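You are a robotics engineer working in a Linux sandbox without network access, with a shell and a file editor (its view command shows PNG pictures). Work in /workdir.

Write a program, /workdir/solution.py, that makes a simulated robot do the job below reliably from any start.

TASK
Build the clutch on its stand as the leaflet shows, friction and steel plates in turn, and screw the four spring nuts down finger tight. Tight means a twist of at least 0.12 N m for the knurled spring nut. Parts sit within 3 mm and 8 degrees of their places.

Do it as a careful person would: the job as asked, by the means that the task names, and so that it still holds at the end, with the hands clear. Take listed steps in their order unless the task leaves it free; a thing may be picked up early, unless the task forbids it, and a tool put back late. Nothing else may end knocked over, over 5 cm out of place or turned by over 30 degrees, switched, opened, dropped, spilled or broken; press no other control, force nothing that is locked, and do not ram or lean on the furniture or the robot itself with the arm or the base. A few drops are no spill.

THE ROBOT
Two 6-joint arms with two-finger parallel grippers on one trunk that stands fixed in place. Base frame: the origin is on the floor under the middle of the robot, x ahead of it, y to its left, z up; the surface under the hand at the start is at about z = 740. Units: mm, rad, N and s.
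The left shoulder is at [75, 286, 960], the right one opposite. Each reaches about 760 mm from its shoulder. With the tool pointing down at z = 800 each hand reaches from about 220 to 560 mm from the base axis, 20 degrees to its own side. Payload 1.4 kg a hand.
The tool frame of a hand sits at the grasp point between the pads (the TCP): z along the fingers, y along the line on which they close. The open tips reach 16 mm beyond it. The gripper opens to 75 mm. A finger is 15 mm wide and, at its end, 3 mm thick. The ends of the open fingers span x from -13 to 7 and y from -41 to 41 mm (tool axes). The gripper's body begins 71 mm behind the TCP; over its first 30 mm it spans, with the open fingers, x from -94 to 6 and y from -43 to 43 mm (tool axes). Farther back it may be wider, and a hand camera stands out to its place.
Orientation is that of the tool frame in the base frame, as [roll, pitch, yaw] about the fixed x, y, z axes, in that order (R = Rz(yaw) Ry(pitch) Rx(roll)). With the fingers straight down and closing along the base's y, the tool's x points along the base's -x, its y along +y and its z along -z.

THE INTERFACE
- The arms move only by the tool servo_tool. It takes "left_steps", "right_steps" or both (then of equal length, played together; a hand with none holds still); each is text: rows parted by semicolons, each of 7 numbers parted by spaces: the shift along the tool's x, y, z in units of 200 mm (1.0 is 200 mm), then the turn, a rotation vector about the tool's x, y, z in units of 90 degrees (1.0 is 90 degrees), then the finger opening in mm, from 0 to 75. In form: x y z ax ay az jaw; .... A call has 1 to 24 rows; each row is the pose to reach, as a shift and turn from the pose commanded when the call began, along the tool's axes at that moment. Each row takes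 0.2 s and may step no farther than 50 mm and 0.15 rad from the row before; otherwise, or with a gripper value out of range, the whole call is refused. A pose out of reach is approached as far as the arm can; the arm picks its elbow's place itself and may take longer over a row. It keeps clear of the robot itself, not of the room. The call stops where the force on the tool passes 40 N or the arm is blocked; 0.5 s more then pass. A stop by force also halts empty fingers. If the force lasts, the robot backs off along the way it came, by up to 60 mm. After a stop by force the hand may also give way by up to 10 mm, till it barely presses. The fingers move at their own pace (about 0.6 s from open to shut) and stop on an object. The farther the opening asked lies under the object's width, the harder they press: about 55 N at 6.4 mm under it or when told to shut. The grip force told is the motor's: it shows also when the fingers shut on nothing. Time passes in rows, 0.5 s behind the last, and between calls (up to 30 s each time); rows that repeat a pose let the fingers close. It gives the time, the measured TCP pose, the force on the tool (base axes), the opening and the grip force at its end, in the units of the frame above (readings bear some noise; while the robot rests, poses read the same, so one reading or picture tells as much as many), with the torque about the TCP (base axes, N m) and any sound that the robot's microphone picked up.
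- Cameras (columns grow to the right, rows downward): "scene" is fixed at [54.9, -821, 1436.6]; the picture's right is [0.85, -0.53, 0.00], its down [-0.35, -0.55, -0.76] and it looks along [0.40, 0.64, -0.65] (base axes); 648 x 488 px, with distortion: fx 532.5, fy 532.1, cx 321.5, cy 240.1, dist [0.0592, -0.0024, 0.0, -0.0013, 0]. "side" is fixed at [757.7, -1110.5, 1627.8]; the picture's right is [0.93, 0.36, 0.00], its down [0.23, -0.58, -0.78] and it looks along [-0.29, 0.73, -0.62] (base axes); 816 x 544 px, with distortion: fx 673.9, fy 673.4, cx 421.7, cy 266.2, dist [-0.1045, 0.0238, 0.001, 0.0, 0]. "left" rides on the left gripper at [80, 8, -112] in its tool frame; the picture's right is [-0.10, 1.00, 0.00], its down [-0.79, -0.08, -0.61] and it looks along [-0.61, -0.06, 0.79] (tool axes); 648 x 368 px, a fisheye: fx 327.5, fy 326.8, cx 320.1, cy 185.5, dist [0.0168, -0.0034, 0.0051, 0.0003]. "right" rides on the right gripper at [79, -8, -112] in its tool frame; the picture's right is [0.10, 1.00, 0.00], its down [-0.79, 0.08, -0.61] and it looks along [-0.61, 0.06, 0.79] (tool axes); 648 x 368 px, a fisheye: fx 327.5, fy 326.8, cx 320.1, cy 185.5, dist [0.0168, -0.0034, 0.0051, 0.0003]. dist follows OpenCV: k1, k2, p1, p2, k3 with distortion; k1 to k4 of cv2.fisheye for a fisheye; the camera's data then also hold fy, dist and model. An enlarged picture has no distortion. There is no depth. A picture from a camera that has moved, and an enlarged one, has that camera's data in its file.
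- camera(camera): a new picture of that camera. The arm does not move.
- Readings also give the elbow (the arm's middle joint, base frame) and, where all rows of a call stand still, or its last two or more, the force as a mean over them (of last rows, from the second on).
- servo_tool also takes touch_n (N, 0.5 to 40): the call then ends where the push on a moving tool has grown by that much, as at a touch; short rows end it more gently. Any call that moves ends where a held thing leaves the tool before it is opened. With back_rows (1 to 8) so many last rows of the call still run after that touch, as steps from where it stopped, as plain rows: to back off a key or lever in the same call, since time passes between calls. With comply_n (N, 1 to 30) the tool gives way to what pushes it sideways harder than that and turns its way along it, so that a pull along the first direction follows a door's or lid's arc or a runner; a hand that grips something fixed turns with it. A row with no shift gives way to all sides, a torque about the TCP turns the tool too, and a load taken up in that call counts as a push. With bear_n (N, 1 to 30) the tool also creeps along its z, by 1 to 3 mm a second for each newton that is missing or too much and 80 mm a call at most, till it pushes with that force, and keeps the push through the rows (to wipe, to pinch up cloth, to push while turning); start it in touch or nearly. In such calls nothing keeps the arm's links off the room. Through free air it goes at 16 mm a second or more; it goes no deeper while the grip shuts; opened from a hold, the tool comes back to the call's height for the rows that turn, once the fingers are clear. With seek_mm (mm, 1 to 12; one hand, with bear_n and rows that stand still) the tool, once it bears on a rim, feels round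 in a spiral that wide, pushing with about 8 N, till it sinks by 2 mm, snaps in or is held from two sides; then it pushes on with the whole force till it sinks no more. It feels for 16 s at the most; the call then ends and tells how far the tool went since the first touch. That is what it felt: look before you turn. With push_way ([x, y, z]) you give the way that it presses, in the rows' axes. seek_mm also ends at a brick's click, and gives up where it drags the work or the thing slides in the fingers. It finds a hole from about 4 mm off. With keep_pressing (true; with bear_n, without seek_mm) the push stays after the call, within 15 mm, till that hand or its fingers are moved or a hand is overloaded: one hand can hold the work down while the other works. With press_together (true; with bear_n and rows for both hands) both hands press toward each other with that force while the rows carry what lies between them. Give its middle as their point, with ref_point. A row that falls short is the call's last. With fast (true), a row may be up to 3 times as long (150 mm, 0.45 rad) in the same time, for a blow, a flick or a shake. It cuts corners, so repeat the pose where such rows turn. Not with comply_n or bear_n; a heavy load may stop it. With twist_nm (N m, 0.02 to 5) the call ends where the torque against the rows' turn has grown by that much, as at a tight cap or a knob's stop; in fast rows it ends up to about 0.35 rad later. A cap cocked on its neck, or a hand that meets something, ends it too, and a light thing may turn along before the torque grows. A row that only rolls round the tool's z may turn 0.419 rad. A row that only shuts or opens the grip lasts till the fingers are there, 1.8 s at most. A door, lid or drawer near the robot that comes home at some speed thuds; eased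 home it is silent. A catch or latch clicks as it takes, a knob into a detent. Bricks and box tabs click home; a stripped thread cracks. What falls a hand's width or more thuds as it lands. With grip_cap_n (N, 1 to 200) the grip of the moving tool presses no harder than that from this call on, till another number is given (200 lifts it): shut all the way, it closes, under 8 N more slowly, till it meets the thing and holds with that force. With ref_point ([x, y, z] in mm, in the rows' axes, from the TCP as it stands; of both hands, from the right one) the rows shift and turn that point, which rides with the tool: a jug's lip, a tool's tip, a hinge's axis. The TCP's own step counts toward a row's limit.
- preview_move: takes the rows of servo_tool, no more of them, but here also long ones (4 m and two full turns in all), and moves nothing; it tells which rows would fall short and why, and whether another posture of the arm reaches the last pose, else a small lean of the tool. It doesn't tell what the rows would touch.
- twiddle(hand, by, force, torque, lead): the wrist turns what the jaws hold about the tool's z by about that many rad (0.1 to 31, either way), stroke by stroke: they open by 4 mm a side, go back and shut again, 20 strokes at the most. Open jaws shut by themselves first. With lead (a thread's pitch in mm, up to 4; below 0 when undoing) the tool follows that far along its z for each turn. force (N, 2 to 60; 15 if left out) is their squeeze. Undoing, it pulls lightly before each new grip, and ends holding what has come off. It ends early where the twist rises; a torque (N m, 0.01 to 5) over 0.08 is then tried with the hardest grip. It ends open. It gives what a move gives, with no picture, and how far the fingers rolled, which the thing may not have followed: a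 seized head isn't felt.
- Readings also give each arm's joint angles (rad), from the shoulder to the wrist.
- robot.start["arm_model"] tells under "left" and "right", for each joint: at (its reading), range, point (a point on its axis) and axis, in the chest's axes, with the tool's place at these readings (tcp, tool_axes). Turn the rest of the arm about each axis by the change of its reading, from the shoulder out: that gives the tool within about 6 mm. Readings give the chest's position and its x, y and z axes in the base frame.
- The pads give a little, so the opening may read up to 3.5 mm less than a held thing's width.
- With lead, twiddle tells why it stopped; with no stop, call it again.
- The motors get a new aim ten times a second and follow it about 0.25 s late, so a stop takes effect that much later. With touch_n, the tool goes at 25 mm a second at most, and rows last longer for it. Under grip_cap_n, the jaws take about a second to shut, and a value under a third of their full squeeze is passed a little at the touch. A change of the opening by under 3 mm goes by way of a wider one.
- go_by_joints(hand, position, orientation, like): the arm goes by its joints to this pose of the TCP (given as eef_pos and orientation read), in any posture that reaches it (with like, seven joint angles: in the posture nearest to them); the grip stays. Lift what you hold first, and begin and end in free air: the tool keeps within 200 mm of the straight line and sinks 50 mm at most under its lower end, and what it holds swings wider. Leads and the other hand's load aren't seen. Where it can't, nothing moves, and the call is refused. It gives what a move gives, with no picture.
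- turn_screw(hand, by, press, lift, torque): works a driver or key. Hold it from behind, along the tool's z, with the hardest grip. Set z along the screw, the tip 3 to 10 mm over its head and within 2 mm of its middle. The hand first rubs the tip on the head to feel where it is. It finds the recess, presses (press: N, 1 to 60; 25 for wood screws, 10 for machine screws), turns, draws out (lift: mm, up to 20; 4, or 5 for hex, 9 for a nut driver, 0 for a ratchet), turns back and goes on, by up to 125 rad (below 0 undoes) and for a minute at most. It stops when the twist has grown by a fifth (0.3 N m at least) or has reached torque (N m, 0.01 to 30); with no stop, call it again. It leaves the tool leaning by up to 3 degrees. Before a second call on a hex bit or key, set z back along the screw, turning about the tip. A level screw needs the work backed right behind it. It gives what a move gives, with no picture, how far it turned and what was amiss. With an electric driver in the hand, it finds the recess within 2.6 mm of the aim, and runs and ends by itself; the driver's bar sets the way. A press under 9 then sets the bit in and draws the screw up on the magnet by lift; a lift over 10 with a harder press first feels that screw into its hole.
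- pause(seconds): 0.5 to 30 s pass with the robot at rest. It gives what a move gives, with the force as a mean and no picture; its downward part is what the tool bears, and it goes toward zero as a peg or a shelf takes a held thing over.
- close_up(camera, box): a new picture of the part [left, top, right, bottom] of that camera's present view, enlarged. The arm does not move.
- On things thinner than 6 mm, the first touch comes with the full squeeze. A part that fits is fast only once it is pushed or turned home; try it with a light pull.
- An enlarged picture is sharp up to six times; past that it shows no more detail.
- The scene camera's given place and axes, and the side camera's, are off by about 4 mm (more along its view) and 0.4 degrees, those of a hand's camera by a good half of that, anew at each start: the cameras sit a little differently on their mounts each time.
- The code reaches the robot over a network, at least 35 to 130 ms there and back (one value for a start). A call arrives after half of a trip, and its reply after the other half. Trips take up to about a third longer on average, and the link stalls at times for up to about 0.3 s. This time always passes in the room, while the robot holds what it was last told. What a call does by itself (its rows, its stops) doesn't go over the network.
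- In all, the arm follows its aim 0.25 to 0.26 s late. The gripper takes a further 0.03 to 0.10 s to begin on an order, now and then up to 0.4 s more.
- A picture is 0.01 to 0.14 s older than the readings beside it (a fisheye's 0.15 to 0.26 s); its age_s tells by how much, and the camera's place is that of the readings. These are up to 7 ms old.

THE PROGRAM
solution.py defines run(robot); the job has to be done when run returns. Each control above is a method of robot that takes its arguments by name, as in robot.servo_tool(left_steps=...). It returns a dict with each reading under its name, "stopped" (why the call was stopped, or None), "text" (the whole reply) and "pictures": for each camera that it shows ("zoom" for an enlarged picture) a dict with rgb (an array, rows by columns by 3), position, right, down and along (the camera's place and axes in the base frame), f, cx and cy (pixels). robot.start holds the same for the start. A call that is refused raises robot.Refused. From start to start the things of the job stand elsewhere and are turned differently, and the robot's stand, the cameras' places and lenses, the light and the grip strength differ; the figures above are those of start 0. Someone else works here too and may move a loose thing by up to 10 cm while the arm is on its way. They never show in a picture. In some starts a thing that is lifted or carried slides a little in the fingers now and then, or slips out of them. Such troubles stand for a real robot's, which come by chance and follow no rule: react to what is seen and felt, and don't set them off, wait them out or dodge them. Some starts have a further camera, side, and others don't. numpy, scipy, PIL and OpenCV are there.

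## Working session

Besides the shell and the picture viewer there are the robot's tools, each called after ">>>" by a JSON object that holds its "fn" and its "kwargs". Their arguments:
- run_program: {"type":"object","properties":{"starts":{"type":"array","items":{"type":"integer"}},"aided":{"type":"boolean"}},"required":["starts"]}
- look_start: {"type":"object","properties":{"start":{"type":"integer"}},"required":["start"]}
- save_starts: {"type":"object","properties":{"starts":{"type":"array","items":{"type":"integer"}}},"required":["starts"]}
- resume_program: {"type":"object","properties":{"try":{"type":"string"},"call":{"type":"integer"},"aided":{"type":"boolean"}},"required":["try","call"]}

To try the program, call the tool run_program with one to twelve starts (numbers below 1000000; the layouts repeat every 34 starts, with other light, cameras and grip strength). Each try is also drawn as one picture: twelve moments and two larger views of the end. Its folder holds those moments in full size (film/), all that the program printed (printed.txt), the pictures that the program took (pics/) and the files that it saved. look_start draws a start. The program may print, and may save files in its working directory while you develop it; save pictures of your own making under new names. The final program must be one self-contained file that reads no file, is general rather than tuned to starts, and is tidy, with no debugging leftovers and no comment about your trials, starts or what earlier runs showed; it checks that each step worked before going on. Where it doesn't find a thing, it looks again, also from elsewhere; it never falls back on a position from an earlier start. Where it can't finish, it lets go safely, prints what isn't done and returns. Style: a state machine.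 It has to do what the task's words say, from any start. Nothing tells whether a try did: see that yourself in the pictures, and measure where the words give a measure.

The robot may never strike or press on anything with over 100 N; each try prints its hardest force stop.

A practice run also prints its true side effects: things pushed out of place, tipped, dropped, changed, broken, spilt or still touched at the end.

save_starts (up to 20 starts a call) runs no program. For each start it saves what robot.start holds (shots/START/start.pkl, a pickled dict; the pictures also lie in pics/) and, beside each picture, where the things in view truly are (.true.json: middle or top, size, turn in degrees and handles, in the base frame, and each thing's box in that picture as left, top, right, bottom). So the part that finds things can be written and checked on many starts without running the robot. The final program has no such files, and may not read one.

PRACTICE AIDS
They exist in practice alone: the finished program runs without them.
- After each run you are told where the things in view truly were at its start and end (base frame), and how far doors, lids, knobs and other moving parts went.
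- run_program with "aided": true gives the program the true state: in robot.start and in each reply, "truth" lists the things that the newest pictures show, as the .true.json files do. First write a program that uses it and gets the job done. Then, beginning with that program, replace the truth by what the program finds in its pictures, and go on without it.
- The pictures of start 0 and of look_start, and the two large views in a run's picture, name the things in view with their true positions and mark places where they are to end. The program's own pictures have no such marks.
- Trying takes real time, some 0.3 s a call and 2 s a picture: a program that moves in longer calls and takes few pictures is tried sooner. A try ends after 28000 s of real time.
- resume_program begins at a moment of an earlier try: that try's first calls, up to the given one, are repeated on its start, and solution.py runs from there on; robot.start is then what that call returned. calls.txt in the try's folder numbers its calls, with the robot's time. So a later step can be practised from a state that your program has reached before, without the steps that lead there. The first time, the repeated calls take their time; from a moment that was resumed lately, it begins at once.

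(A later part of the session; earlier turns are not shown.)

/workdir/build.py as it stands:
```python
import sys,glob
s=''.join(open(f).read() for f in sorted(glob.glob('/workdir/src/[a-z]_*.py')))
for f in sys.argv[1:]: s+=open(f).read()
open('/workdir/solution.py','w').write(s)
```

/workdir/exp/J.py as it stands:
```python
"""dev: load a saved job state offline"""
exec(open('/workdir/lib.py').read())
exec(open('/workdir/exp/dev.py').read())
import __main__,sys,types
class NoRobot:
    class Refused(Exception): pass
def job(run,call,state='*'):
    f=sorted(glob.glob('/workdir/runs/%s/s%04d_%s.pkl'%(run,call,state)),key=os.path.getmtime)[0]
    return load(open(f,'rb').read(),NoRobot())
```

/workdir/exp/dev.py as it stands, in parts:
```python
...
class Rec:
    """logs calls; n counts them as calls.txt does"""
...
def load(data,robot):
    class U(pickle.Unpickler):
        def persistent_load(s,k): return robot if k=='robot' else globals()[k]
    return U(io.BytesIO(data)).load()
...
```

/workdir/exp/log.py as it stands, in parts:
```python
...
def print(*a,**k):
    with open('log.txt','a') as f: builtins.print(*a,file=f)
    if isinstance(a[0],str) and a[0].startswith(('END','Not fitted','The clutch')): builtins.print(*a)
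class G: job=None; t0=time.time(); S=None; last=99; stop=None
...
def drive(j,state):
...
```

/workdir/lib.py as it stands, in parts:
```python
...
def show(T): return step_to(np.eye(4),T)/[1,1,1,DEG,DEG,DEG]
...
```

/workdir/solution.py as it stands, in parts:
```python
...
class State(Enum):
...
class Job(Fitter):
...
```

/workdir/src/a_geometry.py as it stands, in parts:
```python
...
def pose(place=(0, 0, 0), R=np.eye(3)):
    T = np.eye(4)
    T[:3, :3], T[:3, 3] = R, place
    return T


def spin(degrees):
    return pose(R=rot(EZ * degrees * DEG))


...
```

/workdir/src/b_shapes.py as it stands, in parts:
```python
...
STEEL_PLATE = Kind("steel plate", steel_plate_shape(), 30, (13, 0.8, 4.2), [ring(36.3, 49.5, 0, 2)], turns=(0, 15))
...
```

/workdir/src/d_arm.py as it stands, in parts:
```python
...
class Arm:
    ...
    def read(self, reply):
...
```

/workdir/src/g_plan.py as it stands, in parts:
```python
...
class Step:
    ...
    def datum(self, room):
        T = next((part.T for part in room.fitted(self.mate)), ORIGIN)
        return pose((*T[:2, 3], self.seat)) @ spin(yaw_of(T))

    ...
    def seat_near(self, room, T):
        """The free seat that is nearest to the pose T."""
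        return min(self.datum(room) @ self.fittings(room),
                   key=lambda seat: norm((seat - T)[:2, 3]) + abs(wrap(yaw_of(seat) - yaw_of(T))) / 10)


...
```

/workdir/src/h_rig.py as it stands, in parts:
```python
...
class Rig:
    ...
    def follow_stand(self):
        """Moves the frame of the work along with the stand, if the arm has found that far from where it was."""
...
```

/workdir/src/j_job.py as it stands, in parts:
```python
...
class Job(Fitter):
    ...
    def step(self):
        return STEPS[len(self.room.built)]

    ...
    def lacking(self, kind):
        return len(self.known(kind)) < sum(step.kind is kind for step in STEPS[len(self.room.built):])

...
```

```bash
cd /workdir && cat exp/L.py | head -30; cat > exp/t1.py <<'P'
exec(open('/workdir/exp/J.py').read())
exec(open('/workdir/exp/L.py').read().split("\n",1)[1]) if False else None
import os
for run,call in (('040_start39',212),):
    fs=sorted(glob.glob('/workdir/runs/%s/s*.pkl'%run)); 
    f=[f for f in fs if 'CHOOSE' in f][-1]
    j=load(open(f,'rb').read(),NoRobot())
    for p in j.room.loose+j.room.built: p.fallen=False
    print([ (p.kind.name) for p in j.room.loose], j.lacking(STEEL_PLATE), j.step.kind.name)
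    T=j.step.datum(j.room)@spin(37)@pose((1,2,20)); print(show(j.step.seat_near(j.room,T)),show(T))
    j.arm.frame=pose((12,5,1))@j.arm.calibrated; c=j.room.trunk.copy(); j.follow_stand(); print(show(j.room.trunk@inv(c)))
P
python3 exp/t1.py
```

```text
"""dev: load a saved look"""
exec(open('/workdir/lib.py').read())
KINDS={k.name:k for k in (BUSH,BASKET,WASHER,HUB,FRICTION_PLATE,STEEL_PLATE,PRESSURE_PLATE,BEARING,SPRING,NUT,PIN)}
def old_gains(run,cache={}):
    f='/workdir/runs/%s/gains.pkl'%run
    if run not in cache and not os.path.exists(f):
        c={'left':[],'right':[]}
        for n in range(1,50):
            if not os.path.exists('/workdir/runs/%s/L%04d.pk'%(run,n)): continue
            v,_,_,d=load_look(run,n,True)
            if 'calibrate' not in d['who']: continue
            rough=scan(v,alone(STAND),[spin(a) for a in (-6,0,6)],70,3,2)[:3]
            fit=best_of(refine(v,alone(STAND),g.T,g.T,[20,20,20,5,5,5],(24,16,10,6,3,2,2)) for g in rough or [Fit(ORIGIN)])
            if fit.match>.3: c[d['side']].append(colour_cast(v,fit.T))
        pickle.dump({k:np.exp(-np.mean(x,0)) if x else np.ones(3) for k,x in c.items()},open(f,'wb'))
    if run not in cache: cache[run]=pickle.load(open(f,'rb'))
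    return cache[run]
def load_look(run,n,raw=False):
    f='/workdir/runs/%s/L%04d'%(run,n); d=pickle.load(open(f+'.pk','rb')); d['rgb']=cv2.imread(f+'.jpg')[...,::-1]
    v=View(d,d['eye'],[(sh,d['tool']@T) for sh,T in fingers(d['opening'])+alone(PALM)]+[(TRUNK,d['frame'])],d['gains'] if 'gains' in d else np.ones(3) if raw else old_gains(run)[d['side']])
    room=Room(); room.leaflet=d['leaflet']; room.trunk=d['frame']
    room.built=[Part(KINDS[k],T) for k,T in d['built']]; room.loose=[Part(KINDS[k],T,m) for k,T,m in d['loose']]
    held=d['held'] and Part(KINDS[d['held'][0]],d['tool']@d['held'][1])
    return v,room,held,d
def looks(run,who=''):
    out=[]
    for f in sorted(glob.glob('/workdir/runs/%s/L*.pk'%run)):
        if who in pickle.load(open(f,'rb'))['who']: out.append(int(f[-7:-3]))
    return out
['spring', 'spring', 'lifter pin', 'spring nut', 'spring', 'spring nut', 'spring nut', 'spring nut', 'release bearing', 'spring', 'friction plate', 'friction plate', 'pressure plate'] True steel plate
[  0.1   0.4  25.6   0.    0.  120.1] [ -2.1  -0.   45.6   0.    0.  127.1]
[12.  5.  0.  0.  0.  0.]
```

```bash
cd /workdir && cat > exp/x.py <<'P'

def run(robot):
    robot=Rec(robot); G.t0=time.time(); G.stop=lambda j,s: time.time()-G.t0>5400; drive(Job(robot),State.PREPARE)
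P
python3 build.py exp/dev.py exp/log.py exp/x.py && rm -rf src_043 && cp -r src src_043 && python3 -c "
import importlib.util
s=importlib.util.spec_from_file_location('s','solution.py'); m=importlib.util.module_from_spec(s); s.loader.exec_module(m); print('ok')"
```

```text
ok
```

>>> {"fn": "run_program", "kwargs": {"starts": [34,35,36,39,41,42,43,44,49,54,63,67], "aided": true}}

```text
start 34: the program ran to its end; ended at 1843 s after 946 calls; force stops 0; side effects: none; picture: runs/043_start34/film.png
truly, at the start (base frame, mm): bronze bush middle [540.0, -20.0, 759.0], turned -179.0 degrees; clutch basket middle [357.0, 105.0, 764.0], turned -90.0 degrees; thrust washer middle [313.0, 2.0, 758.0], turned -90.0 degrees; clutch hub middle [295.0, -331.0, 776.0], turned 158.0 degrees; friction plate middle [513.0, 105.0, 758.0], turned -90.0 degrees; steel plate middle [513.0, -470.0, 758.0], turned -90.0 degrees; friction plate middle [513.0, 250.0, 758.0], turned -90.0 degrees; steel plate middle [357.0, -470.0, 758.0], turned -90.0 degrees; friction plate middle [357.0, 250.0, 758.0], turned -90.0 degrees; pressure plate middle [542.0, -334.0, 759.0], turned 31.0 degrees; release bearing middle [247.0, -58.0, 744.0], turned 67.0 degrees; clutch spring middle [240.0, 56.0, 750.0], turned -15.0 degrees; clutch spring middle [434.0, -346.0, 760.0], turned -107.0 degrees; clutch spring middle [416.0, -311.0, 760.0], turned -122.0 degrees; clutch spring middle [437.0, -245.0, 760.0], turned 157.0 degrees; lifter pin middle [418.0, -388.0, 760.0], turned 16.0 degrees
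truly, at the end (base frame, mm): bronze bush middle [501.0, -110.0, 785.0], turned 164.0 degrees; clutch basket middle [500.0, -110.0, 790.0], turned -110.0 degrees; thrust washer middle [500.0, -110.0, 795.0], turned -70.0 degrees; clutch hub middle [500.0, -110.0, 812.0], turned 176.0 degrees; friction plate middle [500.0, -110.0, 795.0], turned -64.0 degrees; steel plate middle [500.0, -110.0, 797.0], turned -4.0 degrees; friction plate middle [500.0, -110.0, 799.0], turned 115.0 degrees; steel plate middle [500.0, -109.0, 792.0], turned -4.0 degrees; friction plate middle [500.0, -110.0, 790.0], turned 161.0 degrees; pressure plate middle [500.0, -110.0, 809.0], turned -4.0 degrees; release bearing middle [500.0, -111.0, 817.0], turned 17.0 degrees; clutch spring middle [520.0, -92.0, 818.0], turned -151.0 degrees; clutch spring middle [480.0, -127.0, 818.0], turned -39.0 degrees; clutch spring middle [482.0, -90.0, 818.0], turned -111.0 degrees; clutch spring middle [518.0, -129.0, 818.0], turned 138.0 degrees; lifter pin middle [500.0, -110.0, 820.0], turned 63.0 degrees
The clutch is built and its four nuts are tight.
END built 20 calls 946 t 1843 wall 4389 cpu 270

start 35: the program ran to its end; ended at 1716 s after 907 calls; force stops 1, the hardest at 40 N; side effects: none; picture: runs/043_start35/film.png
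truly, at the start (base frame, mm): bronze bush middle [554.0, 44.0, 759.0], turned 83.0 degrees; clutch basket middle [457.0, 155.0, 764.0], turned -90.0 degrees; thrust washer middle [413.0, 52.0, 758.0], turned -90.0 degrees; clutch hub middle [457.0, -275.0, 776.0], turned -90.0 degrees; friction plate middle [613.0, 155.0, 758.0], turned -90.0 degrees; steel plate middle [613.0, -420.0, 758.0], turned -90.0 degrees; friction plate middle [613.0, 300.0, 758.0], turned -90.0 degrees; steel plate middle [457.0, -420.0, 758.0], turned -90.0 degrees; friction plate middle [457.0, 300.0, 758.0], turned -90.0 degrees; pressure plate middle [636.0, -263.0, 759.0], turned -108.0 degrees; release bearing middle [645.0, -156.0, 754.0], turned -35.0 degrees; clutch spring middle [355.0, -68.0, 750.0], turned -109.0 degrees; clutch spring middle [378.0, -239.0, 760.0], turned 59.0 degrees; clutch spring middle [338.0, -133.0, 750.0], turned 119.0 degrees; clutch spring middle [501.0, -89.0, 760.0], turned -80.0 degrees; lifter pin middle [512.0, -125.0, 760.0], turned 57.0 degrees
truly, at the end (base frame, mm): bronze bush middle [600.0, -60.0, 785.0], turned 74.0 degrees; clutch basket middle [600.0, -59.0, 790.0], turned -103.0 degrees; thrust washer middle [601.0, -60.0, 795.0], turned -139.0 degrees; clutch hub middle [601.0, -60.0, 812.0], turned -90.0 degrees; friction plate middle [601.0, -59.0, 790.0], turned -103.0 degrees; steel plate middle [601.0, -59.0, 797.0], turned 2.0 degrees; friction plate middle [601.0, -59.0, 795.0], turned -103.0 degrees; steel plate middle [601.0, -60.0, 792.0], turned 2.0 degrees; friction plate middle [601.0, -59.0, 799.0], turned 167.0 degrees; pressure plate middle [601.0, -60.0, 809.0], turned -88.0 degrees; release bearing middle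 [600.0, -60.0, 817.0], turned -20.0 degrees; clutch spring middle [582.0, -41.0, 818.0], turned -44.0 degrees; clutch spring middle [619.0, -78.0, 818.0], turned 78.0 degrees; clutch spring middle [619.0, -41.0, 818.0], turned 101.0 degrees; clutch spring middle [582.0, -78.0, 818.0], turned 84.0 degrees; lifter pin middle [512.0, -125.0, 760.0], turned 57.0 degrees
Not fitted: spring nut, spring nut, spring nut, lifter pin.
END built 16 calls 907 t 1716 wall 3889 cpu 225

start 36: the program ran to its end; ended at 1949 s after 1068 calls; force stops 0; side effects: none; picture: runs/043_start36/film.png
truly, at the start (base frame, mm): bronze bush middle [363.0, -153.0, 759.0], turned 131.0 degrees; clutch basket middle [357.0, 155.0, 764.0], turned -90.0 degrees; thrust washer middle [313.0, 52.0, 758.0], turned -90.0 degrees; clutch hub middle [326.0, -247.0, 776.0], turned -178.0 degrees; friction plate middle [513.0, 155.0, 758.0], turned -90.0 degrees; steel plate middle [513.0, -420.0, 758.0], turned -90.0 degrees; friction plate middle [513.0, 300.0, 758.0], turned -90.0 degrees; steel plate middle [357.0, -420.0, 758.0], turned -90.0 degrees; friction plate middle [357.0, 300.0, 758.0], turned -90.0 degrees; pressure plate middle [532.0, -271.0, 759.0], turned -164.0 degrees; release bearing middle [252.0, -160.0, 744.0], turned 169.0 degrees; clutch spring middle [413.0, -52.0, 760.0], turned -32.0 degrees; clutch spring middle [367.0, -92.0, 760.0], turned 92.0 degrees; clutch spring middle [296.0, -110.0, 760.0], turned 22.0 degrees; clutch spring middle [604.0, -366.0, 750.0], turned -169.0 degrees; lifter pin middle [646.0, -78.0, 748.0], turned 93.0 degrees
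truly, at the end (base frame, mm): bronze bush middle [501.0, -60.0, 785.0], turned 144.0 degrees; clutch basket middle [501.0, -60.0, 790.0], turned -126.0 degrees; thrust washer middle [501.0, -59.0, 795.0], turned -140.0 degrees; clutch hub middle [501.0, -60.0, 812.0], turned 176.0 degrees; friction plate middle [501.0, -60.0, 790.0], turned -81.0 degrees; steel plate middle [501.0, -60.0, 792.0], turned -6.0 degrees; friction plate middle [501.0, -60.0, 799.0], turned 144.0 degrees; steel plate middle [501.0, -60.0, 797.0], turned -6.0 degrees; friction plate middle [501.0, -60.0, 795.0], turned -171.0 degrees; pressure plate middle [501.0, -60.0, 809.0], turned 175.0 degrees; release bearing middle [501.0, -60.0, 817.0], turned 136.0 degrees; clutch spring middle [484.0, -39.0, 818.0], turned -66.0 degrees; clutch spring middle [482.0, -77.0, 818.0], turned 82.0 degrees; clutch spring middle [518.0, -79.0, 818.0], turned -25.0 degrees; clutch spring middle [521.0, -42.0, 818.0], turned -152.0 degrees; lifter pin middle [502.0, -60.0, 820.0], turned 84.0 degrees
The clutch is built and its four nuts are tight.
END built 20 calls 1068 t 1949 wall 4761 cpu 205

start 39: the program ran to its end; ended at 2123 s after 1149 calls; force stops 0; side effects: none; picture: runs/043_start39/film.png
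truly, at the start (base frame, mm): bronze bush middle [387.0, -57.0, 759.0], turned 54.0 degrees; clutch basket middle [307.0, 55.0, 764.0], turned -90.0 degrees; thrust washer middle [263.0, -48.0, 758.0], turned -90.0 degrees; clutch hub middle [307.0, -375.0, 776.0], turned -90.0 degrees; friction plate middle [463.0, 55.0, 758.0], turned -90.0 degrees; steel plate middle [463.0, -520.0, 758.0], turned -90.0 degrees; friction plate middle [463.0, 200.0, 758.0], turned -90.0 degrees; steel plate middle [307.0, -520.0, 758.0], turned -90.0 degrees; friction plate middle [307.0, 200.0, 758.0], turned -90.0 degrees; pressure plate middle [466.0, -395.0, 759.0], turned 171.0 degrees; release bearing middle [222.0, -427.0, 752.0], turned 118.0 degrees; clutch spring middle [210.0, 57.0, 750.0], turned -101.0 degrees; clutch spring middle [206.0, -336.0, 747.0], turned 91.0 degrees; clutch spring middle [531.0, -75.0, 760.0], turned 51.0 degrees; clutch spring middle [489.0, -252.0, 760.0], turned 117.0 degrees; lifter pin middle [404.0, -287.0, 760.0], turned -121.0 degrees
truly, at the end (base frame, mm): bronze bush middle [450.0, -160.0, 785.0], turned 50.0 degrees; clutch basket middle [450.0, -160.0, 790.0], turned -94.0 degrees; thrust washer middle [450.0, -160.0, 795.0], turned -40.0 degrees; clutch hub middle [451.0, -160.0, 812.0], turned -4.0 degrees; friction plate middle [450.0, -160.0, 795.0], turned 175.0 degrees; steel plate middle [450.0, -160.0, 797.0], turned -3.0 degrees; friction plate middle [450.0, -160.0, 799.0], turned 176.0 degrees; steel plate middle [450.0, -160.0, 792.0], turned -4.0 degrees; friction plate middle [450.0, -160.0, 790.0], turned 176.0 degrees; pressure plate middle [451.0, -161.0, 809.0], turned 176.0 degrees; release bearing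 middle [451.0, -161.0, 817.0], turned 180.0 degrees; clutch spring middle [431.0, -178.0, 818.0], turned -32.0 degrees; clutch spring middle [468.0, -181.0, 818.0], turned -54.0 degrees; clutch spring middle [471.0, -143.0, 818.0], turned 35.0 degrees; clutch spring middle [433.0, -140.0, 818.0], turned 93.0 degrees; lifter pin middle [451.0, -161.0, 820.0], turned -81.0 degrees
The clutch is built and its four nuts are tight.
END built 20 calls 1149 t 2123 wall 4718 cpu 297

start 41: the program ran to its end; ended at 2086 s after 1071 calls; force stops 0; side effects: none; picture: runs/043_start41/film.png
truly, at the start (base frame, mm): bronze bush middle [352.0, 23.0, 749.0], turned 13.0 degrees; clutch basket middle [457.0, 55.0, 764.0], turned -90.0 degrees; thrust washer middle [413.0, -48.0, 758.0], turned -90.0 degrees; clutch hub middle [457.0, -375.0, 776.0], turned -90.0 degrees; friction plate middle [613.0, 55.0, 758.0], turned -90.0 degrees; steel plate middle [613.0, -520.0, 758.0], turned -90.0 degrees; friction plate middle [613.0, 200.0, 758.0], turned -90.0 degrees; steel plate middle [457.0, -520.0, 758.0], turned -90.0 degrees; friction plate middle [457.0, 200.0, 758.0], turned -90.0 degrees; pressure plate middle [613.0, -375.0, 759.0], turned -90.0 degrees; release bearing middle [517.0, -294.0, 754.0], turned 17.0 degrees; clutch spring middle [641.0, -52.0, 760.0], turned -85.0 degrees; clutch spring middle [353.0, -75.0, 747.0], turned -91.0 degrees; clutch spring middle [339.0, -59.0, 750.0], turned -54.0 degrees; clutch spring middle [359.0, -226.0, 750.0], turned -142.0 degrees; lifter pin middle [686.0, -340.0, 760.0], turned -110.0 degrees
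truly, at the end (base frame, mm): bronze bush middle [601.0, -160.0, 785.0], turned 2.0 degrees; clutch basket middle [602.0, -160.0, 790.0], turned -125.0 degrees; thrust washer middle [601.0, -159.0, 795.0], turned -94.0 degrees; clutch hub middle [601.0, -160.0, 812.0], turned -4.0 degrees; friction plate middle [602.0, -160.0, 795.0], turned -80.0 degrees; steel plate middle [602.0, -160.0, 797.0], turned -5.0 degrees; friction plate middle [601.0, -161.0, 799.0], turned -125.0 degrees; steel plate middle [601.0, -160.0, 792.0], turned -5.0 degrees; friction plate middle [602.0, -160.0, 790.0], turned -170.0 degrees; pressure plate middle [602.0, -160.0, 809.0], turned -95.0 degrees; release bearing middle [601.0, -160.0, 817.0], turned 60.0 degrees; clutch spring middle [621.0, -143.0, 818.0], turned -62.0 degrees; clutch spring middle [618.0, -180.0, 818.0], turned 107.0 degrees; clutch spring middle [584.0, -140.0, 818.0], turned -113.0 degrees; clutch spring middle [582.0, -178.0, 818.0], turned -142.0 degrees; lifter pin middle [601.0, -161.0, 820.0], turned -78.0 degrees
The clutch is built and its four nuts are tight.
END built 20 calls 1071 t 2086 wall 4747 cpu 277

start 42: the program ran to its end; ended at 1879 s after 1002 calls; force stops 0; side effects: none; picture: runs/043_start42/film.png
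truly, at the start (base frame, mm): bronze bush middle [564.0, 123.0, 752.0], turned -88.0 degrees; clutch basket middle [330.0, 55.0, 764.0], turned -94.0 degrees; thrust washer middle [263.0, -48.0, 758.0], turned -90.0 degrees; clutch hub middle [290.0, -338.0, 776.0], turned -84.0 degrees; friction plate middle [463.0, 55.0, 758.0], turned -90.0 degrees; steel plate middle [463.0, -520.0, 758.0], turned -90.0 degrees; friction plate middle [463.0, 200.0, 758.0], turned -90.0 degrees; steel plate middle [307.0, -520.0, 758.0], turned -90.0 degrees; friction plate middle [307.0, 200.0, 758.0], turned -90.0 degrees; pressure plate middle [243.0, -151.0, 759.0], turned -89.0 degrees; release bearing middle [321.0, -251.0, 754.0], turned 84.0 degrees; clutch spring middle [323.0, -201.0, 760.0], turned 39.0 degrees; clutch spring middle [207.0, -283.0, 750.0], turned -18.0 degrees; clutch spring middle [380.0, -246.0, 760.0], turned -26.0 degrees; clutch spring middle [446.0, -297.0, 760.0], turned -150.0 degrees; lifter pin middle [492.0, -371.0, 760.0], turned 75.0 degrees
truly, at the end (base frame, mm): bronze bush middle [450.0, -160.0, 785.0], turned -166.0 degrees; clutch basket middle [451.0, -161.0, 790.0], turned -109.0 degrees; thrust washer middle [451.0, -161.0, 795.0], turned -34.0 degrees; clutch hub middle [451.0, -160.0, 812.0], turned -4.0 degrees; friction plate middle [451.0, -161.0, 795.0], turned 162.0 degrees; steel plate middle [451.0, -160.0, 792.0], turned 27.0 degrees; friction plate middle [451.0, -161.0, 799.0], turned -108.0 degrees; steel plate middle [450.0, -160.0, 797.0], turned -3.0 degrees; friction plate middle [451.0, -161.0, 790.0], turned 161.0 degrees; pressure plate middle [451.0, -161.0, 809.0], turned 177.0 degrees; release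 bearing middle [451.0, -160.0, 817.0], turned 110.0 degrees; clutch spring middle [431.0, -178.0, 818.0], turned -11.0 degrees; clutch spring middle [467.0, -180.0, 818.0], turned 121.0 degrees; clutch spring middle [471.0, -143.0, 818.0], turned -157.0 degrees; clutch spring middle [433.0, -141.0, 818.0], turned -133.0 degrees; lifter pin middle [492.0, -371.0, 760.0], turned 75.0 degrees
Not fitted: spring nut, lifter pin.
END built 18 calls 1002 t 1879 wall 4444 cpu 296

start 43: the program ran to its end; ended at 1961 s after 1045 calls; force stops 0; side effects: none; picture: runs/043_start43/film.png
truly, at the start (base frame, mm): bronze bush middle [311.0, -290.0, 749.0], turned 179.0 degrees; clutch basket middle [407.0, 5.0, 764.0], turned -90.0 degrees; thrust washer middle [363.0, -98.0, 758.0], turned -90.0 degrees; clutch hub middle [407.0, -425.0, 776.0], turned -90.0 degrees; friction plate middle [563.0, 5.0, 758.0], turned -90.0 degrees; steel plate middle [563.0, -570.0, 758.0], turned -90.0 degrees; friction plate middle [563.0, 150.0, 758.0], turned -90.0 degrees; steel plate middle [407.0, -570.0, 758.0], turned -90.0 degrees; friction plate middle [407.0, 150.0, 758.0], turned -90.0 degrees; pressure plate middle [596.0, -447.0, 759.0], turned 174.0 degrees; release bearing middle [451.0, -217.0, 754.0], turned -122.0 degrees; clutch spring middle [298.0, -257.0, 747.0], turned -90.0 degrees; clutch spring middle [327.0, 99.0, 760.0], turned 3.0 degrees; clutch spring middle [443.0, -106.0, 760.0], turned -28.0 degrees; clutch spring middle [362.0, -299.0, 760.0], turned -118.0 degrees; lifter pin middle [585.0, -105.0, 760.0], turned -30.0 degrees
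truly, at the end (base frame, mm): bronze bush middle [551.0, -210.0, 785.0], turned -61.0 degrees; clutch basket middle [551.0, -210.0, 790.0], turned -124.0 degrees; thrust washer middle [551.0, -210.0, 795.0], turned -109.0 degrees; clutch hub middle [551.0, -210.0, 812.0], turned -4.0 degrees; friction plate middle [551.0, -210.0, 795.0], turned -79.0 degrees; steel plate middle [551.0, -210.0, 797.0], turned -4.0 degrees; friction plate middle [551.0, -210.0, 799.0], turned -79.0 degrees; steel plate middle [551.0, -210.0, 792.0], turned -4.0 degrees; friction plate middle [551.0, -210.0, 790.0], turned 146.0 degrees; pressure plate middle [551.0, -210.0, 809.0], turned 175.0 degrees; release bearing middle [551.0, -210.0, 817.0], turned -143.0 degrees; clutch spring middle [570.0, -192.0, 818.0], turned -62.0 degrees; clutch spring middle [534.0, -190.0, 818.0], turned -42.0 degrees; clutch spring middle [531.0, -227.0, 818.0], turned -27.0 degrees; clutch spring middle [568.0, -230.0, 818.0], turned 129.0 degrees; lifter pin middle [551.0, -210.0, 820.0], turned -14.0 degrees
The clutch is built and its four nuts are tight.
END built 20 calls 1045 t 1961 wall 4702 cpu 272

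start 44: the program ran to its end; ended at 1839 s after 994 calls; force stops 0; side effects: none; picture: runs/043_start44/film.png
truly, at the start (base frame, mm): bronze bush middle [390.0, -218.0, 759.0], turned -5.0 degrees; clutch basket middle [457.0, 55.0, 764.0], turned -90.0 degrees; thrust washer middle [413.0, -48.0, 758.0], turned -90.0 degrees; clutch hub middle [433.0, -381.0, 776.0], turned 167.0 degrees; friction plate middle [613.0, 55.0, 758.0], turned -90.0 degrees; steel plate middle [613.0, -520.0, 758.0], turned -90.0 degrees; friction plate middle [613.0, 200.0, 758.0], turned -90.0 degrees; steel plate middle [457.0, -520.0, 758.0], turned -90.0 degrees; friction plate middle [457.0, 200.0, 758.0], turned -90.0 degrees; pressure plate middle [633.0, -390.0, 759.0], turned 16.0 degrees; release bearing middle [686.0, -57.0, 754.0], turned 19.0 degrees; clutch spring middle [532.0, -43.0, 760.0], turned -128.0 degrees; clutch spring middle [341.0, 71.0, 750.0], turned 81.0 degrees; clutch spring middle [424.0, -298.0, 760.0], turned 180.0 degrees; clutch spring middle [448.0, -184.0, 760.0], turned 140.0 degrees; lifter pin middle [341.0, -84.0, 750.0], turned 1.0 degrees
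truly, at the end (base frame, mm): bronze bush middle [600.0, -160.0, 785.0], turned 45.0 degrees; clutch basket middle [600.0, -160.0, 790.0], turned -122.0 degrees; thrust washer middle [601.0, -160.0, 795.0], turned -102.0 degrees; clutch hub middle [600.0, -160.0, 812.0], turned -94.0 degrees; friction plate middle [600.0, -160.0, 795.0], turned -76.0 degrees; steel plate middle [600.0, -160.0, 797.0], turned -2.0 degrees; friction plate middle [600.0, -160.0, 799.0], turned 149.0 degrees; steel plate middle [600.0, -160.0, 792.0], turned -2.0 degrees; friction plate middle [600.0, -160.0, 790.0], turned -167.0 degrees; pressure plate middle [600.0, -160.0, 809.0], turned -4.0 degrees; release bearing middle [600.0, -161.0, 817.0], turned 40.0 degrees; clutch spring middle [580.0, -178.0, 818.0], turned -179.0 degrees; clutch spring middle [618.0, -180.0, 818.0], turned 22.0 degrees; clutch spring middle [620.0, -142.0, 818.0], turned -125.0 degrees; clutch spring middle [583.0, -140.0, 818.0], turned 114.0 degrees; lifter pin middle [600.0, -161.0, 820.0], turned -12.0 degrees
The clutch is built and its four nuts are tight.
END built 20 calls 994 t 1839 wall 4449 cpu 259

start 49: the program ran to its end; ended at 2014 s after 1070 calls; force stops 0; side effects: none; picture: runs/043_start49/film.png
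truly, at the start (base frame, mm): bronze bush middle [298.0, -149.0, 749.0], turned -41.0 degrees; clutch basket middle [407.0, 5.0, 764.0], turned -90.0 degrees; thrust washer middle [363.0, -98.0, 758.0], turned -90.0 degrees; clutch hub middle [413.0, -449.0, 776.0], turned 11.0 degrees; friction plate middle [563.0, 5.0, 758.0], turned -90.0 degrees; steel plate middle [563.0, -570.0, 758.0], turned -90.0 degrees; friction plate middle [563.0, 150.0, 758.0], turned -90.0 degrees; steel plate middle [407.0, -570.0, 758.0], turned -90.0 degrees; friction plate middle [407.0, 150.0, 758.0], turned -90.0 degrees; pressure plate middle [581.0, -369.0, 759.0], turned -29.0 degrees; release bearing middle [316.0, -291.0, 750.0], turned -145.0 degrees; clutch spring middle [385.0, -187.0, 760.0], turned 167.0 degrees; clutch spring middle [307.0, -467.0, 750.0], turned -55.0 degrees; clutch spring middle [380.0, -366.0, 760.0], turned -168.0 degrees; clutch spring middle [401.0, -331.0, 760.0], turned 114.0 degrees; lifter pin middle [430.0, -163.0, 760.0], turned -158.0 degrees
truly, at the end (base frame, mm): bronze bush middle [550.0, -210.0, 785.0], turned -73.0 degrees; clutch basket middle [550.0, -210.0, 790.0], turned -125.0 degrees; thrust washer middle [550.0, -209.0, 795.0], turned -103.0 degrees; clutch hub middle [550.0, -210.0, 812.0], turned 86.0 degrees; friction plate middle [550.0, -210.0, 795.0], turned -80.0 degrees; steel plate middle [551.0, -210.0, 797.0], turned -5.0 degrees; friction plate middle [550.0, -210.0, 799.0], turned -169.0 degrees; steel plate middle [551.0, -210.0, 792.0], turned -5.0 degrees; friction plate middle [550.0, -210.0, 790.0], turned -125.0 degrees; pressure plate middle [551.0, -210.0, 809.0], turned -5.0 degrees; release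 bearing middle [551.0, -210.0, 817.0], turned -149.0 degrees; clutch spring middle [534.0, -190.0, 818.0], turned 132.0 degrees; clutch spring middle [568.0, -230.0, 818.0], turned -65.0 degrees; clutch spring middle [531.0, -228.0, 818.0], turned -149.0 degrees; clutch spring middle [570.0, -192.0, 818.0], turned 121.0 degrees; lifter pin middle [551.0, -210.0, 820.0], turned -128.0 degrees
The clutch is built and its four nuts are tight.
END built 20 calls 1070 t 2014 wall 4715 cpu 257

start 54: the program ran to its end; ended at 2021 s after 1053 calls; force stops 0; side effects: none; picture: runs/043_start54/film.png
truly, at the start (base frame, mm): bronze bush middle [355.0, -343.0, 752.0], turned -92.0 degrees; clutch basket middle [457.0, -45.0, 764.0], turned -90.0 degrees; thrust washer middle [413.0, -148.0, 758.0], turned -90.0 degrees; clutch hub middle [392.0, -479.0, 776.0], turned 38.0 degrees; friction plate middle [613.0, -45.0, 758.0], turned -90.0 degrees; steel plate middle [613.0, -620.0, 758.0], turned -90.0 degrees; friction plate middle [613.0, 100.0, 758.0], turned -90.0 degrees; steel plate middle [457.0, -620.0, 758.0], turned -90.0 degrees; friction plate middle [457.0, 100.0, 758.0], turned -90.0 degrees; pressure plate middle [594.0, -443.0, 759.0], turned -58.0 degrees; release bearing middle [424.0, -710.0, 750.0], turned -156.0 degrees; clutch spring middle [432.0, -224.0, 760.0], turned -67.0 degrees; clutch spring middle [578.0, -347.0, 760.0], turned -124.0 degrees; clutch spring middle [365.0, -11.0, 750.0], turned 74.0 degrees; clutch spring middle [387.0, -250.0, 760.0], turned -61.0 degrees; lifter pin middle [458.0, -144.0, 760.0], turned 9.0 degrees
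truly, at the end (base frame, mm): bronze bush middle [601.0, -260.0, 785.0], turned 41.0 degrees; clutch basket middle [601.0, -261.0, 790.0], turned -123.0 degrees; thrust washer middle [601.0, -260.0, 795.0], turned -109.0 degrees; clutch hub middle [601.0, -260.0, 812.0], turned 86.0 degrees; friction plate middle [601.0, -261.0, 795.0], turned -78.0 degrees; steel plate middle [601.0, -260.0, 797.0], turned -3.0 degrees; friction plate middle [601.0, -261.0, 799.0], turned -169.0 degrees; steel plate middle [601.0, -260.0, 792.0], turned -3.0 degrees; friction plate middle [601.0, -260.0, 790.0], turned -79.0 degrees; pressure plate middle [600.0, -260.0, 809.0], turned -3.0 degrees; release bearing middle [600.0, -260.0, 817.0], turned -71.0 degrees; clutch spring middle [583.0, -241.0, 818.0], turned -83.0 degrees; clutch spring middle [581.0, -278.0, 818.0], turned -126.0 degrees; clutch spring middle [618.0, -280.0, 818.0], turned 69.0 degrees; clutch spring middle [620.0, -242.0, 818.0], turned -117.0 degrees; lifter pin middle [600.0, -261.0, 820.0], turned 22.0 degrees
The clutch is built and its four nuts are tight.
END built 20 calls 1053 t 2021 wall 4659 cpu 265

start 63: the program ran to its end; ended at 2108 s after 1150 calls; force stops 0; side effects: none; picture: runs/043_start63/film.png
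truly, at the start (base frame, mm): bronze bush middle [329.0, -88.0, 759.0], turned 90.0 degrees; clutch basket middle [407.0, 155.0, 764.0], turned -90.0 degrees; thrust washer middle [363.0, 52.0, 758.0], turned -90.0 degrees; clutch hub middle [407.0, -275.0, 776.0], turned -90.0 degrees; friction plate middle [563.0, 155.0, 758.0], turned -90.0 degrees; steel plate middle [563.0, -420.0, 758.0], turned -90.0 degrees; friction plate middle [563.0, 300.0, 758.0], turned -90.0 degrees; steel plate middle [407.0, -420.0, 758.0], turned -90.0 degrees; friction plate middle [407.0, 300.0, 758.0], turned -90.0 degrees; pressure plate middle [585.0, -209.0, 759.0], turned 22.0 degrees; release bearing middle [319.0, -398.0, 751.0], turned 95.0 degrees; clutch spring middle [298.0, 197.0, 750.0], turned -82.0 degrees; clutch spring middle [302.0, -257.0, 750.0], turned -169.0 degrees; clutch spring middle [301.0, -161.0, 747.0], turned 86.0 degrees; clutch spring middle [509.0, 76.0, 760.0], turned 52.0 degrees; lifter pin middle [298.0, -223.0, 750.0], turned -93.0 degrees
truly, at the end (base frame, mm): bronze bush middle [550.0, -60.0, 785.0], turned 74.0 degrees; clutch basket middle [550.0, -61.0, 790.0], turned -124.0 degrees; thrust washer middle [551.0, -60.0, 795.0], turned -145.0 degrees; clutch hub middle [551.0, -60.0, 812.0], turned -94.0 degrees; friction plate middle [550.0, -61.0, 799.0], turned -123.0 degrees; steel plate middle [551.0, -60.0, 797.0], turned -4.0 degrees; friction plate middle [550.0, -61.0, 795.0], turned -169.0 degrees; steel plate middle [551.0, -61.0, 792.0], turned -3.0 degrees; friction plate middle [550.0, -61.0, 790.0], turned -169.0 degrees; pressure plate middle [551.0, -60.0, 809.0], turned -4.0 degrees; release bearing middle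 [550.0, -60.0, 817.0], turned 137.0 degrees; clutch spring middle [533.0, -41.0, 818.0], turned -97.0 degrees; clutch spring middle [531.0, -78.0, 818.0], turned 137.0 degrees; clutch spring middle [568.0, -80.0, 818.0], turned 81.0 degrees; clutch spring middle [570.0, -43.0, 818.0], turned 33.0 degrees; lifter pin middle [550.0, -60.0, 820.0], turned -18.0 degrees
The clutch is built and its four nuts are tight.
END built 20 calls 1150 t 2108 wall 4675 cpu 267

start 67: the program ran to its end; ended at 2044 s after 1111 calls; force stops 1, the hardest at 40 N; side effects: none; picture: runs/043_start67/film.png
truly, at the start (base frame, mm): bronze bush middle [195.0, 150.0, 749.0], turned -71.0 degrees; clutch basket middle [307.0, 55.0, 764.0], turned -90.0 degrees; thrust washer middle [263.0, -48.0, 758.0], turned -90.0 degrees; clutch hub middle [256.0, -366.0, 776.0], turned 89.0 degrees; friction plate middle [463.0, 55.0, 758.0], turned -90.0 degrees; steel plate middle [463.0, -520.0, 758.0], turned -90.0 degrees; friction plate middle [463.0, 200.0, 758.0], turned -90.0 degrees; steel plate middle [307.0, -520.0, 758.0], turned -90.0 degrees; friction plate middle [307.0, 200.0, 758.0], turned -90.0 degrees; pressure plate middle [463.0, -375.0, 759.0], turned -90.0 degrees; release bearing middle [297.0, -239.0, 754.0], turned -141.0 degrees; clutch spring middle [213.0, -86.0, 750.0], turned -102.0 degrees; clutch spring middle [277.0, -294.0, 760.0], turned -80.0 degrees; clutch spring middle [358.0, -174.0, 760.0], turned 24.0 degrees; clutch spring middle [236.0, -213.0, 760.0], turned -63.0 degrees; lifter pin middle [345.0, -398.0, 760.0], turned -66.0 degrees
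truly, at the end (base frame, mm): bronze bush middle [451.0, -161.0, 785.0], turned -32.0 degrees; clutch basket middle [451.0, -161.0, 790.0], turned -93.0 degrees; thrust washer middle [450.0, -160.0, 795.0], turned -54.0 degrees; clutch hub middle [451.0, -160.0, 812.0], turned 176.0 degrees; friction plate middle [451.0, -161.0, 790.0], turned -3.0 degrees; steel plate middle [451.0, -160.0, 797.0], turned -2.0 degrees; friction plate middle [451.0, -161.0, 799.0], turned -93.0 degrees; steel plate middle [451.0, -160.0, 792.0], turned -3.0 degrees; friction plate middle [451.0, -161.0, 795.0], turned 177.0 degrees; pressure plate middle [451.0, -160.0, 809.0], turned -93.0 degrees; release bearing middle [451.0, -160.0, 817.0], turned -141.0 degrees; clutch spring middle [468.0, -180.0, 818.0], turned 110.0 degrees; clutch spring middle [471.0, -143.0, 818.0], turned -105.0 degrees; clutch spring middle [433.0, -141.0, 818.0], turned -167.0 degrees; clutch spring middle [431.0, -178.0, 818.0], turned 11.0 degrees; lifter pin middle [452.0, -160.0, 820.0], turned -18.0 degrees
The clutch is built and its four nuts are tight.
END built 20 calls 1111 t 2044 wall 4632 cpu 266
```

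```bash
cd /workdir; ./st $(cd runs; ls -d 043_*) | cut -c1-1500
```

```text
== 043_start34
[552] #15 stage; [589] #15 [627] stopped: stopped in row 20 (right hand): the torque grew by the amount asked; the commanded pose is now ; [589] #15 stroke jaw 0 stopped in row 20 (right hand): the torque grew by the amount asked; the commanded pose is now th; [660] #16 [698] stopped: stopped in row 11 (right hand): the torque grew by the amount asked; the commanded pose is now ; [660] #16 stroke jaw 0 stopped in row 11 (right hand): the torque grew by the amount asked; the commanded pose is now th; [704] #17 Pick: the fingers do not get down beside the spring nut; [754] #17 [793] stopped: stopped in row 23 (right hand): the torque grew by the amount asked; the commanded pose is now ; [754] #17 stroke jaw 0 stopped in row 23 (right hand): the torque grew by the amount asked; the commanded pose is now th; [811] #18 stage; [833] #18 stage; [873] #18 [911] stopped: stopped in row 22 (right hand): the torque grew by the amount asked; the commanded pose is now ; [873] #18 stroke jaw 0 stopped in row 22 (right hand): the torque grew by the amount asked; the commanded pose is now th; [944] #20 The clutch is built and its four nuts are tight.; [944] #20 END built 20 calls 946 t 1843 wall 4389 cpu 270
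== 043_start35
[77] #1 [91] stopped: stopped in row 2 (right hand): the held thing left the tool; the commanded pose is now the measu; [77] #1 Pick: stopped in row 2 (right hand): the held thing left the tool; the commanded pose is now the measured one; [471] #10 Pick: the release bearing is not where it was; [481] #10 Pick: the release bearing is not where it was; [538] #10 Check: the clutch is not to be seen; [637] #13 Check: the clutch is not to be seen; [705] #15 [752] stopped: stopped in row 6 (right hand): the torque grew by the amount asked; the commanded pose is now t; [705] #15 stroke jaw 0 stopped in row 6 (right hand): the torque grew by the amount asked; the commanded pose is now the; [873] #16 Check: the spring nut is not to be seen in its place; [882] #16 Choose: no spring nut is seen within reach; [892] #16 Choose: no spring nut is seen within reach; [896] #16 [901] stopped: stopped in row 3 (right hand): the force on the tool passed its limit at 40 N (the readings are; [896] #16 Pick: stopped in row 3 (right hand): the force on the tool passed its limit at 40 N (the readings are from aft; [904] #16 Choose: no spring nut is seen within reach; [906] #16 Choose: no spring nut is seen within reach; [906] #16 Not fitted: spring nut, spring nut, spring nut, lifter pin.; [906] #16 END built 16 calls 907 t 1716 wall 3889 cpu 225
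== 043_start36
[105] #1 stage; [196] #3 SLID; [613] #15 [654] stopped: stopped in row 21 (right hand): the torque grew by the amount asked; the commanded pose is now ; [613] #15 stroke jaw 0 stopped in row 21 (right hand): the torque grew by the amount asked; the commanded pose is now th; [717] #16 [758] stopped: stopped in row 20 (right hand): the torque grew by the amount asked; the commanded pose is now ; [717] #16 stroke jaw 0 stopped in row 20 (right hand): the torque grew by the amount asked; the commanded pose is now th; [856] #17 Screw: the fingers missed the nut; [897] #17 [908] stopped: stopped in row 17 (right hand): the torque grew by the amount asked; the commanded pose is now ; [897] #17 stroke jaw 0 stopped in row 17 (right hand): the torque grew by the amount asked; the commanded pose is now th; [985] #18 [1022] stopped: stopped in row 24 (right hand): the torque grew by the amount asked; the commanded pose is now; [985] #18 stroke jaw 0 stopped in row 24 (right hand): the torque grew by the amount asked; the commanded pose is now th; [1039] #19 SLID; [1066] #20 The clutch is built and its four nuts are tight.; [1066] #20 END built 20 calls 1068 t 1949 wall 4761 cpu 205
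== 043_start39
[139] #2 Fit: the thrust washer does not go in; [210] #2 stage; [541] #10 stage; [687] #14 stage; [709] #14 stage; [778] #15 [817] stopped: stopped in row 10 (right hand): the torque grew by the amount asked; the commanded pose is now ; [778] #15 stroke jaw 0 stopped in row 10 (right hand): the torque grew by the amount asked; the commanded pose is now th; [856] #16 [894] stopped: stopped in row 9 (right hand): the torque grew by the amount asked; the commanded pose is now t; [856] #16 stroke jaw 0 stopped in row 9 (right hand): the torque grew by the amount asked; the commanded pose is now the; [900] #17 Pick: the fingers do not get down beside the spring nut; [938] #17 [978] stopped: stopped in row 6 (right hand): the torque grew by the amount asked; the commanded pose is now t; [938] #17 stroke jaw 0 stopped in row 6 (right hand): the torque grew by the amount asked; the commanded pose is now the; [988] #18 Pick: the fingers do not get down beside the spring nut; [1013] #18 stage; [1036] #18 stage; [1074] #18 [1116] stopped: stopped in row 5 (right hand): the torque grew by the amount asked; the commanded pose is now ; [1074] #18 stroke jaw 0 stopped in row 5 (right hand): the torque grew by the amount asked; the commanded pose is now the; [1148] #20 The clutch is built and its four nuts are tight.; [1148] #20 END built 20 calls 1149 t 2123 wall 4718 cpu 297
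== 043_start41
[391] #8 stage; [611] #14 stage; [683] #15 [723] stopped: stopped in row 9 (right hand): the held thing left the tool; the commanded pose is now the meas; [683] #15 stroke jaw 14 stopped in row 9 (right hand): the held thing left the tool; the commanded pose is now the measu; [683] #15 [725] stopped: stopped in row 10 (right hand): the torque grew by the amount asked; the commanded pose is now ; [683] #15 stroke jaw 0 stopped in row 10 (right hand): the torque grew by the amount asked; the commanded pose is now th; [788] #16 [835] stopped: stopped in row 4 (right hand): the torque grew by the amount asked; the commanded pose is now t; [788] #16 stroke jaw 0 stopped in row 4 (right hand): the torque grew by the amount asked; the commanded pose is now the; [890] #17 [940] stopped: stopped in row 12 (right hand): the torque grew by the amount asked; the commanded pose is now ; [890] #17 stroke jaw 0 stopped in row 12 (right hand): the torque grew by the amount asked; the commanded pose is now th; [975] #18 [1033] stopped: stopped in row 9 (right hand): the torque grew by the amount asked; the commanded pose is now ; [975] #18 stroke jaw 0 stopped in row 9 (right hand): the torque grew by the amount asked; the commanded pose is now the; [1051] #19 SLID; [1070] #20 The clutch is built and its four nuts are tight.; [1070] #20 END built 20 calls 1071 t 2086 wall 4747 cpu 277
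== 043_start42
[61] #0 stage; [159] #2 Fit: the thrust washer does not go in; [236] #2 stage; [367] #5 [377] stopped: stopped in row 2 (right hand): the held thing left the tool; the commanded pose is now the meas; [367] #5 Pick: stopped in row 2 (right hand): the held thing left the tool; the commanded pose is now the measured one; [384] #5 [395] stopped: stopped in row 1 (right hand): the held thing left the tool; the commanded pose is now the meas; [384] #5 Pick: stopped in row 1 (right hand): the held thing left the tool; the commanded pose is now the measured one; [402] #5 [412] stopped: stopped in row 1 (right hand): the held thing left the tool; the commanded pose is now the meas; [402] #5 Pick: stopped in row 1 (right hand): the held thing left the tool; the commanded pose is now the measured one; [505] #8 [517] stopped: stopped in row 3 (right hand): the held thing left the tool; the commanded pose is now the meas; [505] #8 Pick: stopped in row 3 (right hand): the held thing left the tool; the commanded pose is now the measured one; [779] #15 [818] stopped: stopped in row 22 (right hand): the torque grew by the amount asked; the commanded pose is now ; [779] #15 stroke jaw 0 stopped in row 22 (right hand): the torque grew by the amount asked; the commanded pose is now th; [851] #16 [890] stopped: stopped in row 20 (right hand): the torque grew by the amount asked; the commanded pose is now ; [851] #16 stroke jaw 0 stopped in row 20 (right hand): the torque grew by the amount asked;
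== 043_start43
[595] #14 stage; [616] #14 stage; [698] #15 [737] stopped: stopped in row 11 (right hand): the torque grew by the amount asked; the commanded pose is now ; [698] #15 stroke jaw 0 stopped in row 11 (right hand): the torque grew by the amount asked; the commanded pose is now th; [771] #16 [811] stopped: stopped in row 6 (right hand): the torque grew by the amount asked; the commanded pose is now t; [771] #16 stroke jaw 0 stopped in row 6 (right hand): the torque grew by the amount asked; the commanded pose is now the; [864] #17 [904] stopped: stopped in row 17 (right hand): the torque grew by the amount asked; the commanded pose is now ; [864] #17 stroke jaw 0 stopped in row 17 (right hand): the torque grew by the amount asked; the commanded pose is now th; [927] #18 stage; [927] #18 [930] stopped: stopped in row 9 (right hand): the held thing left the tool; the commanded pose is now the meas; [927] #18 Stage: stopped in row 9 (right hand): the held thing left the tool; the commanded pose is now the measured one; [967] #18 [1007] stopped: stopped in row 17 (right hand): the torque grew by the amount asked; the commanded pose is now; [967] #18 stroke jaw 0 stopped in row 17 (right hand): the torque grew by the amount asked; the commanded pose is now th; [1025] #19 SLID; [1043] #20 The clutch is built and its four nuts are tight.; [1043] #20 END built 20 calls 1045 t 1961 wall 4702 cpu 272
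== 043_start44
[46] #0 Pick: the bush is not where it was; [355] #8 stage; [639] #15 [679] stopped: stopped in row 3 (right hand): the torque grew by the amount asked; the commanded pose is now t; [639] #15 stroke jaw 0 stopped in row 3 (right hand): the torque grew by the amount asked; the commanded pose is now the; [741] #16 [781] stopped: stopped in row 12 (right hand): the torque grew by the amount asked; the commanded pose is now ; [741] #16 stroke jaw 0 stopped in row 12 (right hand): the torque grew by the amount asked; the commanded pose is now th; [819] #17 [872] stopped: stopped in row 3 (right hand): the torque grew by the amount asked; the commanded pose is now t; [819] #17 stroke jaw 0 stopped in row 3 (right hand): the torque grew by the amount asked; the commanded pose is now the; [905] #18 [957] stopped: stopped in row 6 (right hand): the torque grew by the amount asked; the commanded pose is now t; [905] #18 stroke jaw 0 stopped in row 6 (right hand): the torque grew by the amount asked; the commanded pose is now the; [974] #19 SLID; [993] #20 The clutch is built and its four nuts are tight.; [993] #20 END built 20 calls 994 t 1839 wall 4449 cpu 259
== 043_start49
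[422] #10 stage; [640] #15 [680] stopped: stopped in row 6 (right hand): the torque grew by the amount asked; the commanded pose is now t; [640] #15 stroke jaw 0 stopped in row 6 (right hand): the torque grew by the amount asked; the commanded pose is now the; [751] #16 [790] stopped: stopped in row 20 (right hand): the torque grew by the amount asked; the commanded pose is now ; [751] #16 stroke jaw 0 stopped in row 20 (right hand): the torque grew by the amount asked; the commanded pose is now th; [832] #17 [876] stopped: stopped in row 11 (right hand): the torque grew by the amount asked; the commanded pose is now ; [832] #17 stroke jaw 0 stopped in row 11 (right hand): the torque grew by the amount asked; the commanded pose is now th; [899] #18 stage; [923] #18 stage; [972] #18 [1011] stopped: stopped in row 22 (right hand): the torque grew by the amount asked; the commanded pose is now; [972] #18 stroke jaw 0 stopped in row 22 (right hand): the torque grew by the amount asked; the commanded pose is now th; [1030] #19 SLID; [1069] #20 The clutch is built and its four nuts are tight.; [1069] #20 END built 20 calls 1070 t 2014 wall 4715 cpu 257
== 043_start54
[58] #0 stage; [345] #8 [357] stopped: stopped in row 5 (right hand): the held thing left the tool; the commanded pose is now the meas; [345] #8 Pick: stopped in row 5 (right hand): the held thing left the tool; the commanded pose is now the measured one; [380] #8 stage; [499] #10 stage; [707] #15 [748] stopped: stopped in row 13 (right hand): the torque grew by the amount asked; the commanded pose is now ; [707] #15 stroke jaw 0 stopped in row 13 (right hand): the torque grew by the amount asked; the commanded pose is now th; [783] #16 [823] stopped: stopped in row 17 (right hand): the torque grew by the amount asked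; the commanded pose is now ; [783] #16 stroke jaw 0 stopped in row 17 (right hand): the torque grew by the amount asked; the commanded pose is now th; [871] #17 [923] stopped: stopped in row 4 (right hand): the torque grew by the amount asked; the commanded pose is now t; [871] #17 stroke jaw 0 stopped in row 4 (right hand): the torque grew by the amount asked; the commanded pose is now the; [958] #18 [1009] stopped: stopped in row 9 (right hand): the torque grew by the amount asked; the commanded pose is now ; [958] #18 stroke jaw 0 stopped in row 9 (right hand): the torque grew by the amount asked; the commanded pose is now the; [1052] #20 The clutch is built and its four nuts are tight.; [1052] #20 END built 20 calls 1053 t 2021 wall 4659 cpu 265
== 043_start63
[45] #0 Choose: no bush is seen within reach; [204] #4 [215] stopped: stopped in row 7 (left hand): the held thing left the tool; the commanded pose is now the measu; [204] #4 Pick: stopped in row 7 (left hand): the held thing left the tool; the commanded pose is now the measured one; [408] #10 stage; [562] #14 stage; [585] #14 stage; [677] #15 [723] stopped: stopped in row 16 (right hand): the torque grew by the amount asked; the commanded pose is now ; [677] #15 stroke jaw 0 stopped in row 16 (right hand): the torque grew by the amount asked; the commanded pose is now th; [759] #16 [802] stopped: stopped in row 21 (right hand): the torque grew by the amount asked; the commanded pose is now ; [759] #16 stroke jaw 0 stopped in row 21 (right hand): the torque grew by the amount asked; the commanded pose is now th; [820] #17 [821] stopped: stopped in row 8 (right hand): the held thing left the tool; the commanded pose is now the meas; [820] #17 Fit: stopped in row 8 (right hand): the held thing left the tool; the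 commanded pose is now the measured one; [823] #17 Check: the spring nut is not to be seen in its place; [869] #17 [914] stopped: stopped in row 18 (right hand): the torque grew by the amount asked; the commanded pose is now ; [869] #17 stroke jaw 0 stopped in row 18 (right hand): the torque grew by the amount asked; the commanded pose is now th; [921] #18 Pick: the spring nut is not where it was; [1000] #18 [1053] stopped: stopped in row 7 (right hand): the torque grew
== 043_start67
[49] #0 Pick: the fingers do not get down beside the bush; [63] #0 [71] stopped: stopped in row 3 (right hand): the force on the tool passed its limit at 40 N (the readings are ; [63] #0 Pick: stopped in row 3 (right hand): the force on the tool passed its limit at 40 N (the readings are from aft; [76] #0 Pick: the bush is not to be seen in the hand; [90] #0 stage; [189] #2 Fit: the thrust washer does not go in; [273] #2 stage; [565] #9 Pick: the pressure plate is not where it was; [806] #15 [846] stopped: stopped in row 4 (right hand): the torque grew by the amount asked; the commanded pose is now t; [806] #15 stroke jaw 0 stopped in row 4 (right hand): the torque grew by the amount asked; the commanded pose is now the; [890] #16 [930] stopped: stopped in row 21 (right hand): the torque grew by the amount asked; the commanded pose is now ; [890] #16 stroke jaw 0 stopped in row 21 (right hand): the torque grew by the amount asked; the commanded pose is now th; [965] #17 [1003] stopped: stopped in row 21 (right hand): the torque grew by the amount asked; the commanded pose is now; [965] #17 stroke jaw 0 stopped in row 21 (right hand): the torque grew by the amount asked; the commanded pose is now th; [1037] #18 [1076] stopped: stopped in row 23 (right hand): the torque grew by the amount asked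; the commanded pose is now; [1037] #18 stroke jaw 0 stopped in row 23 (right hand): the torque grew by the amount asked; the commanded pose is now th; [1110] #20 The clutch is built and 
```

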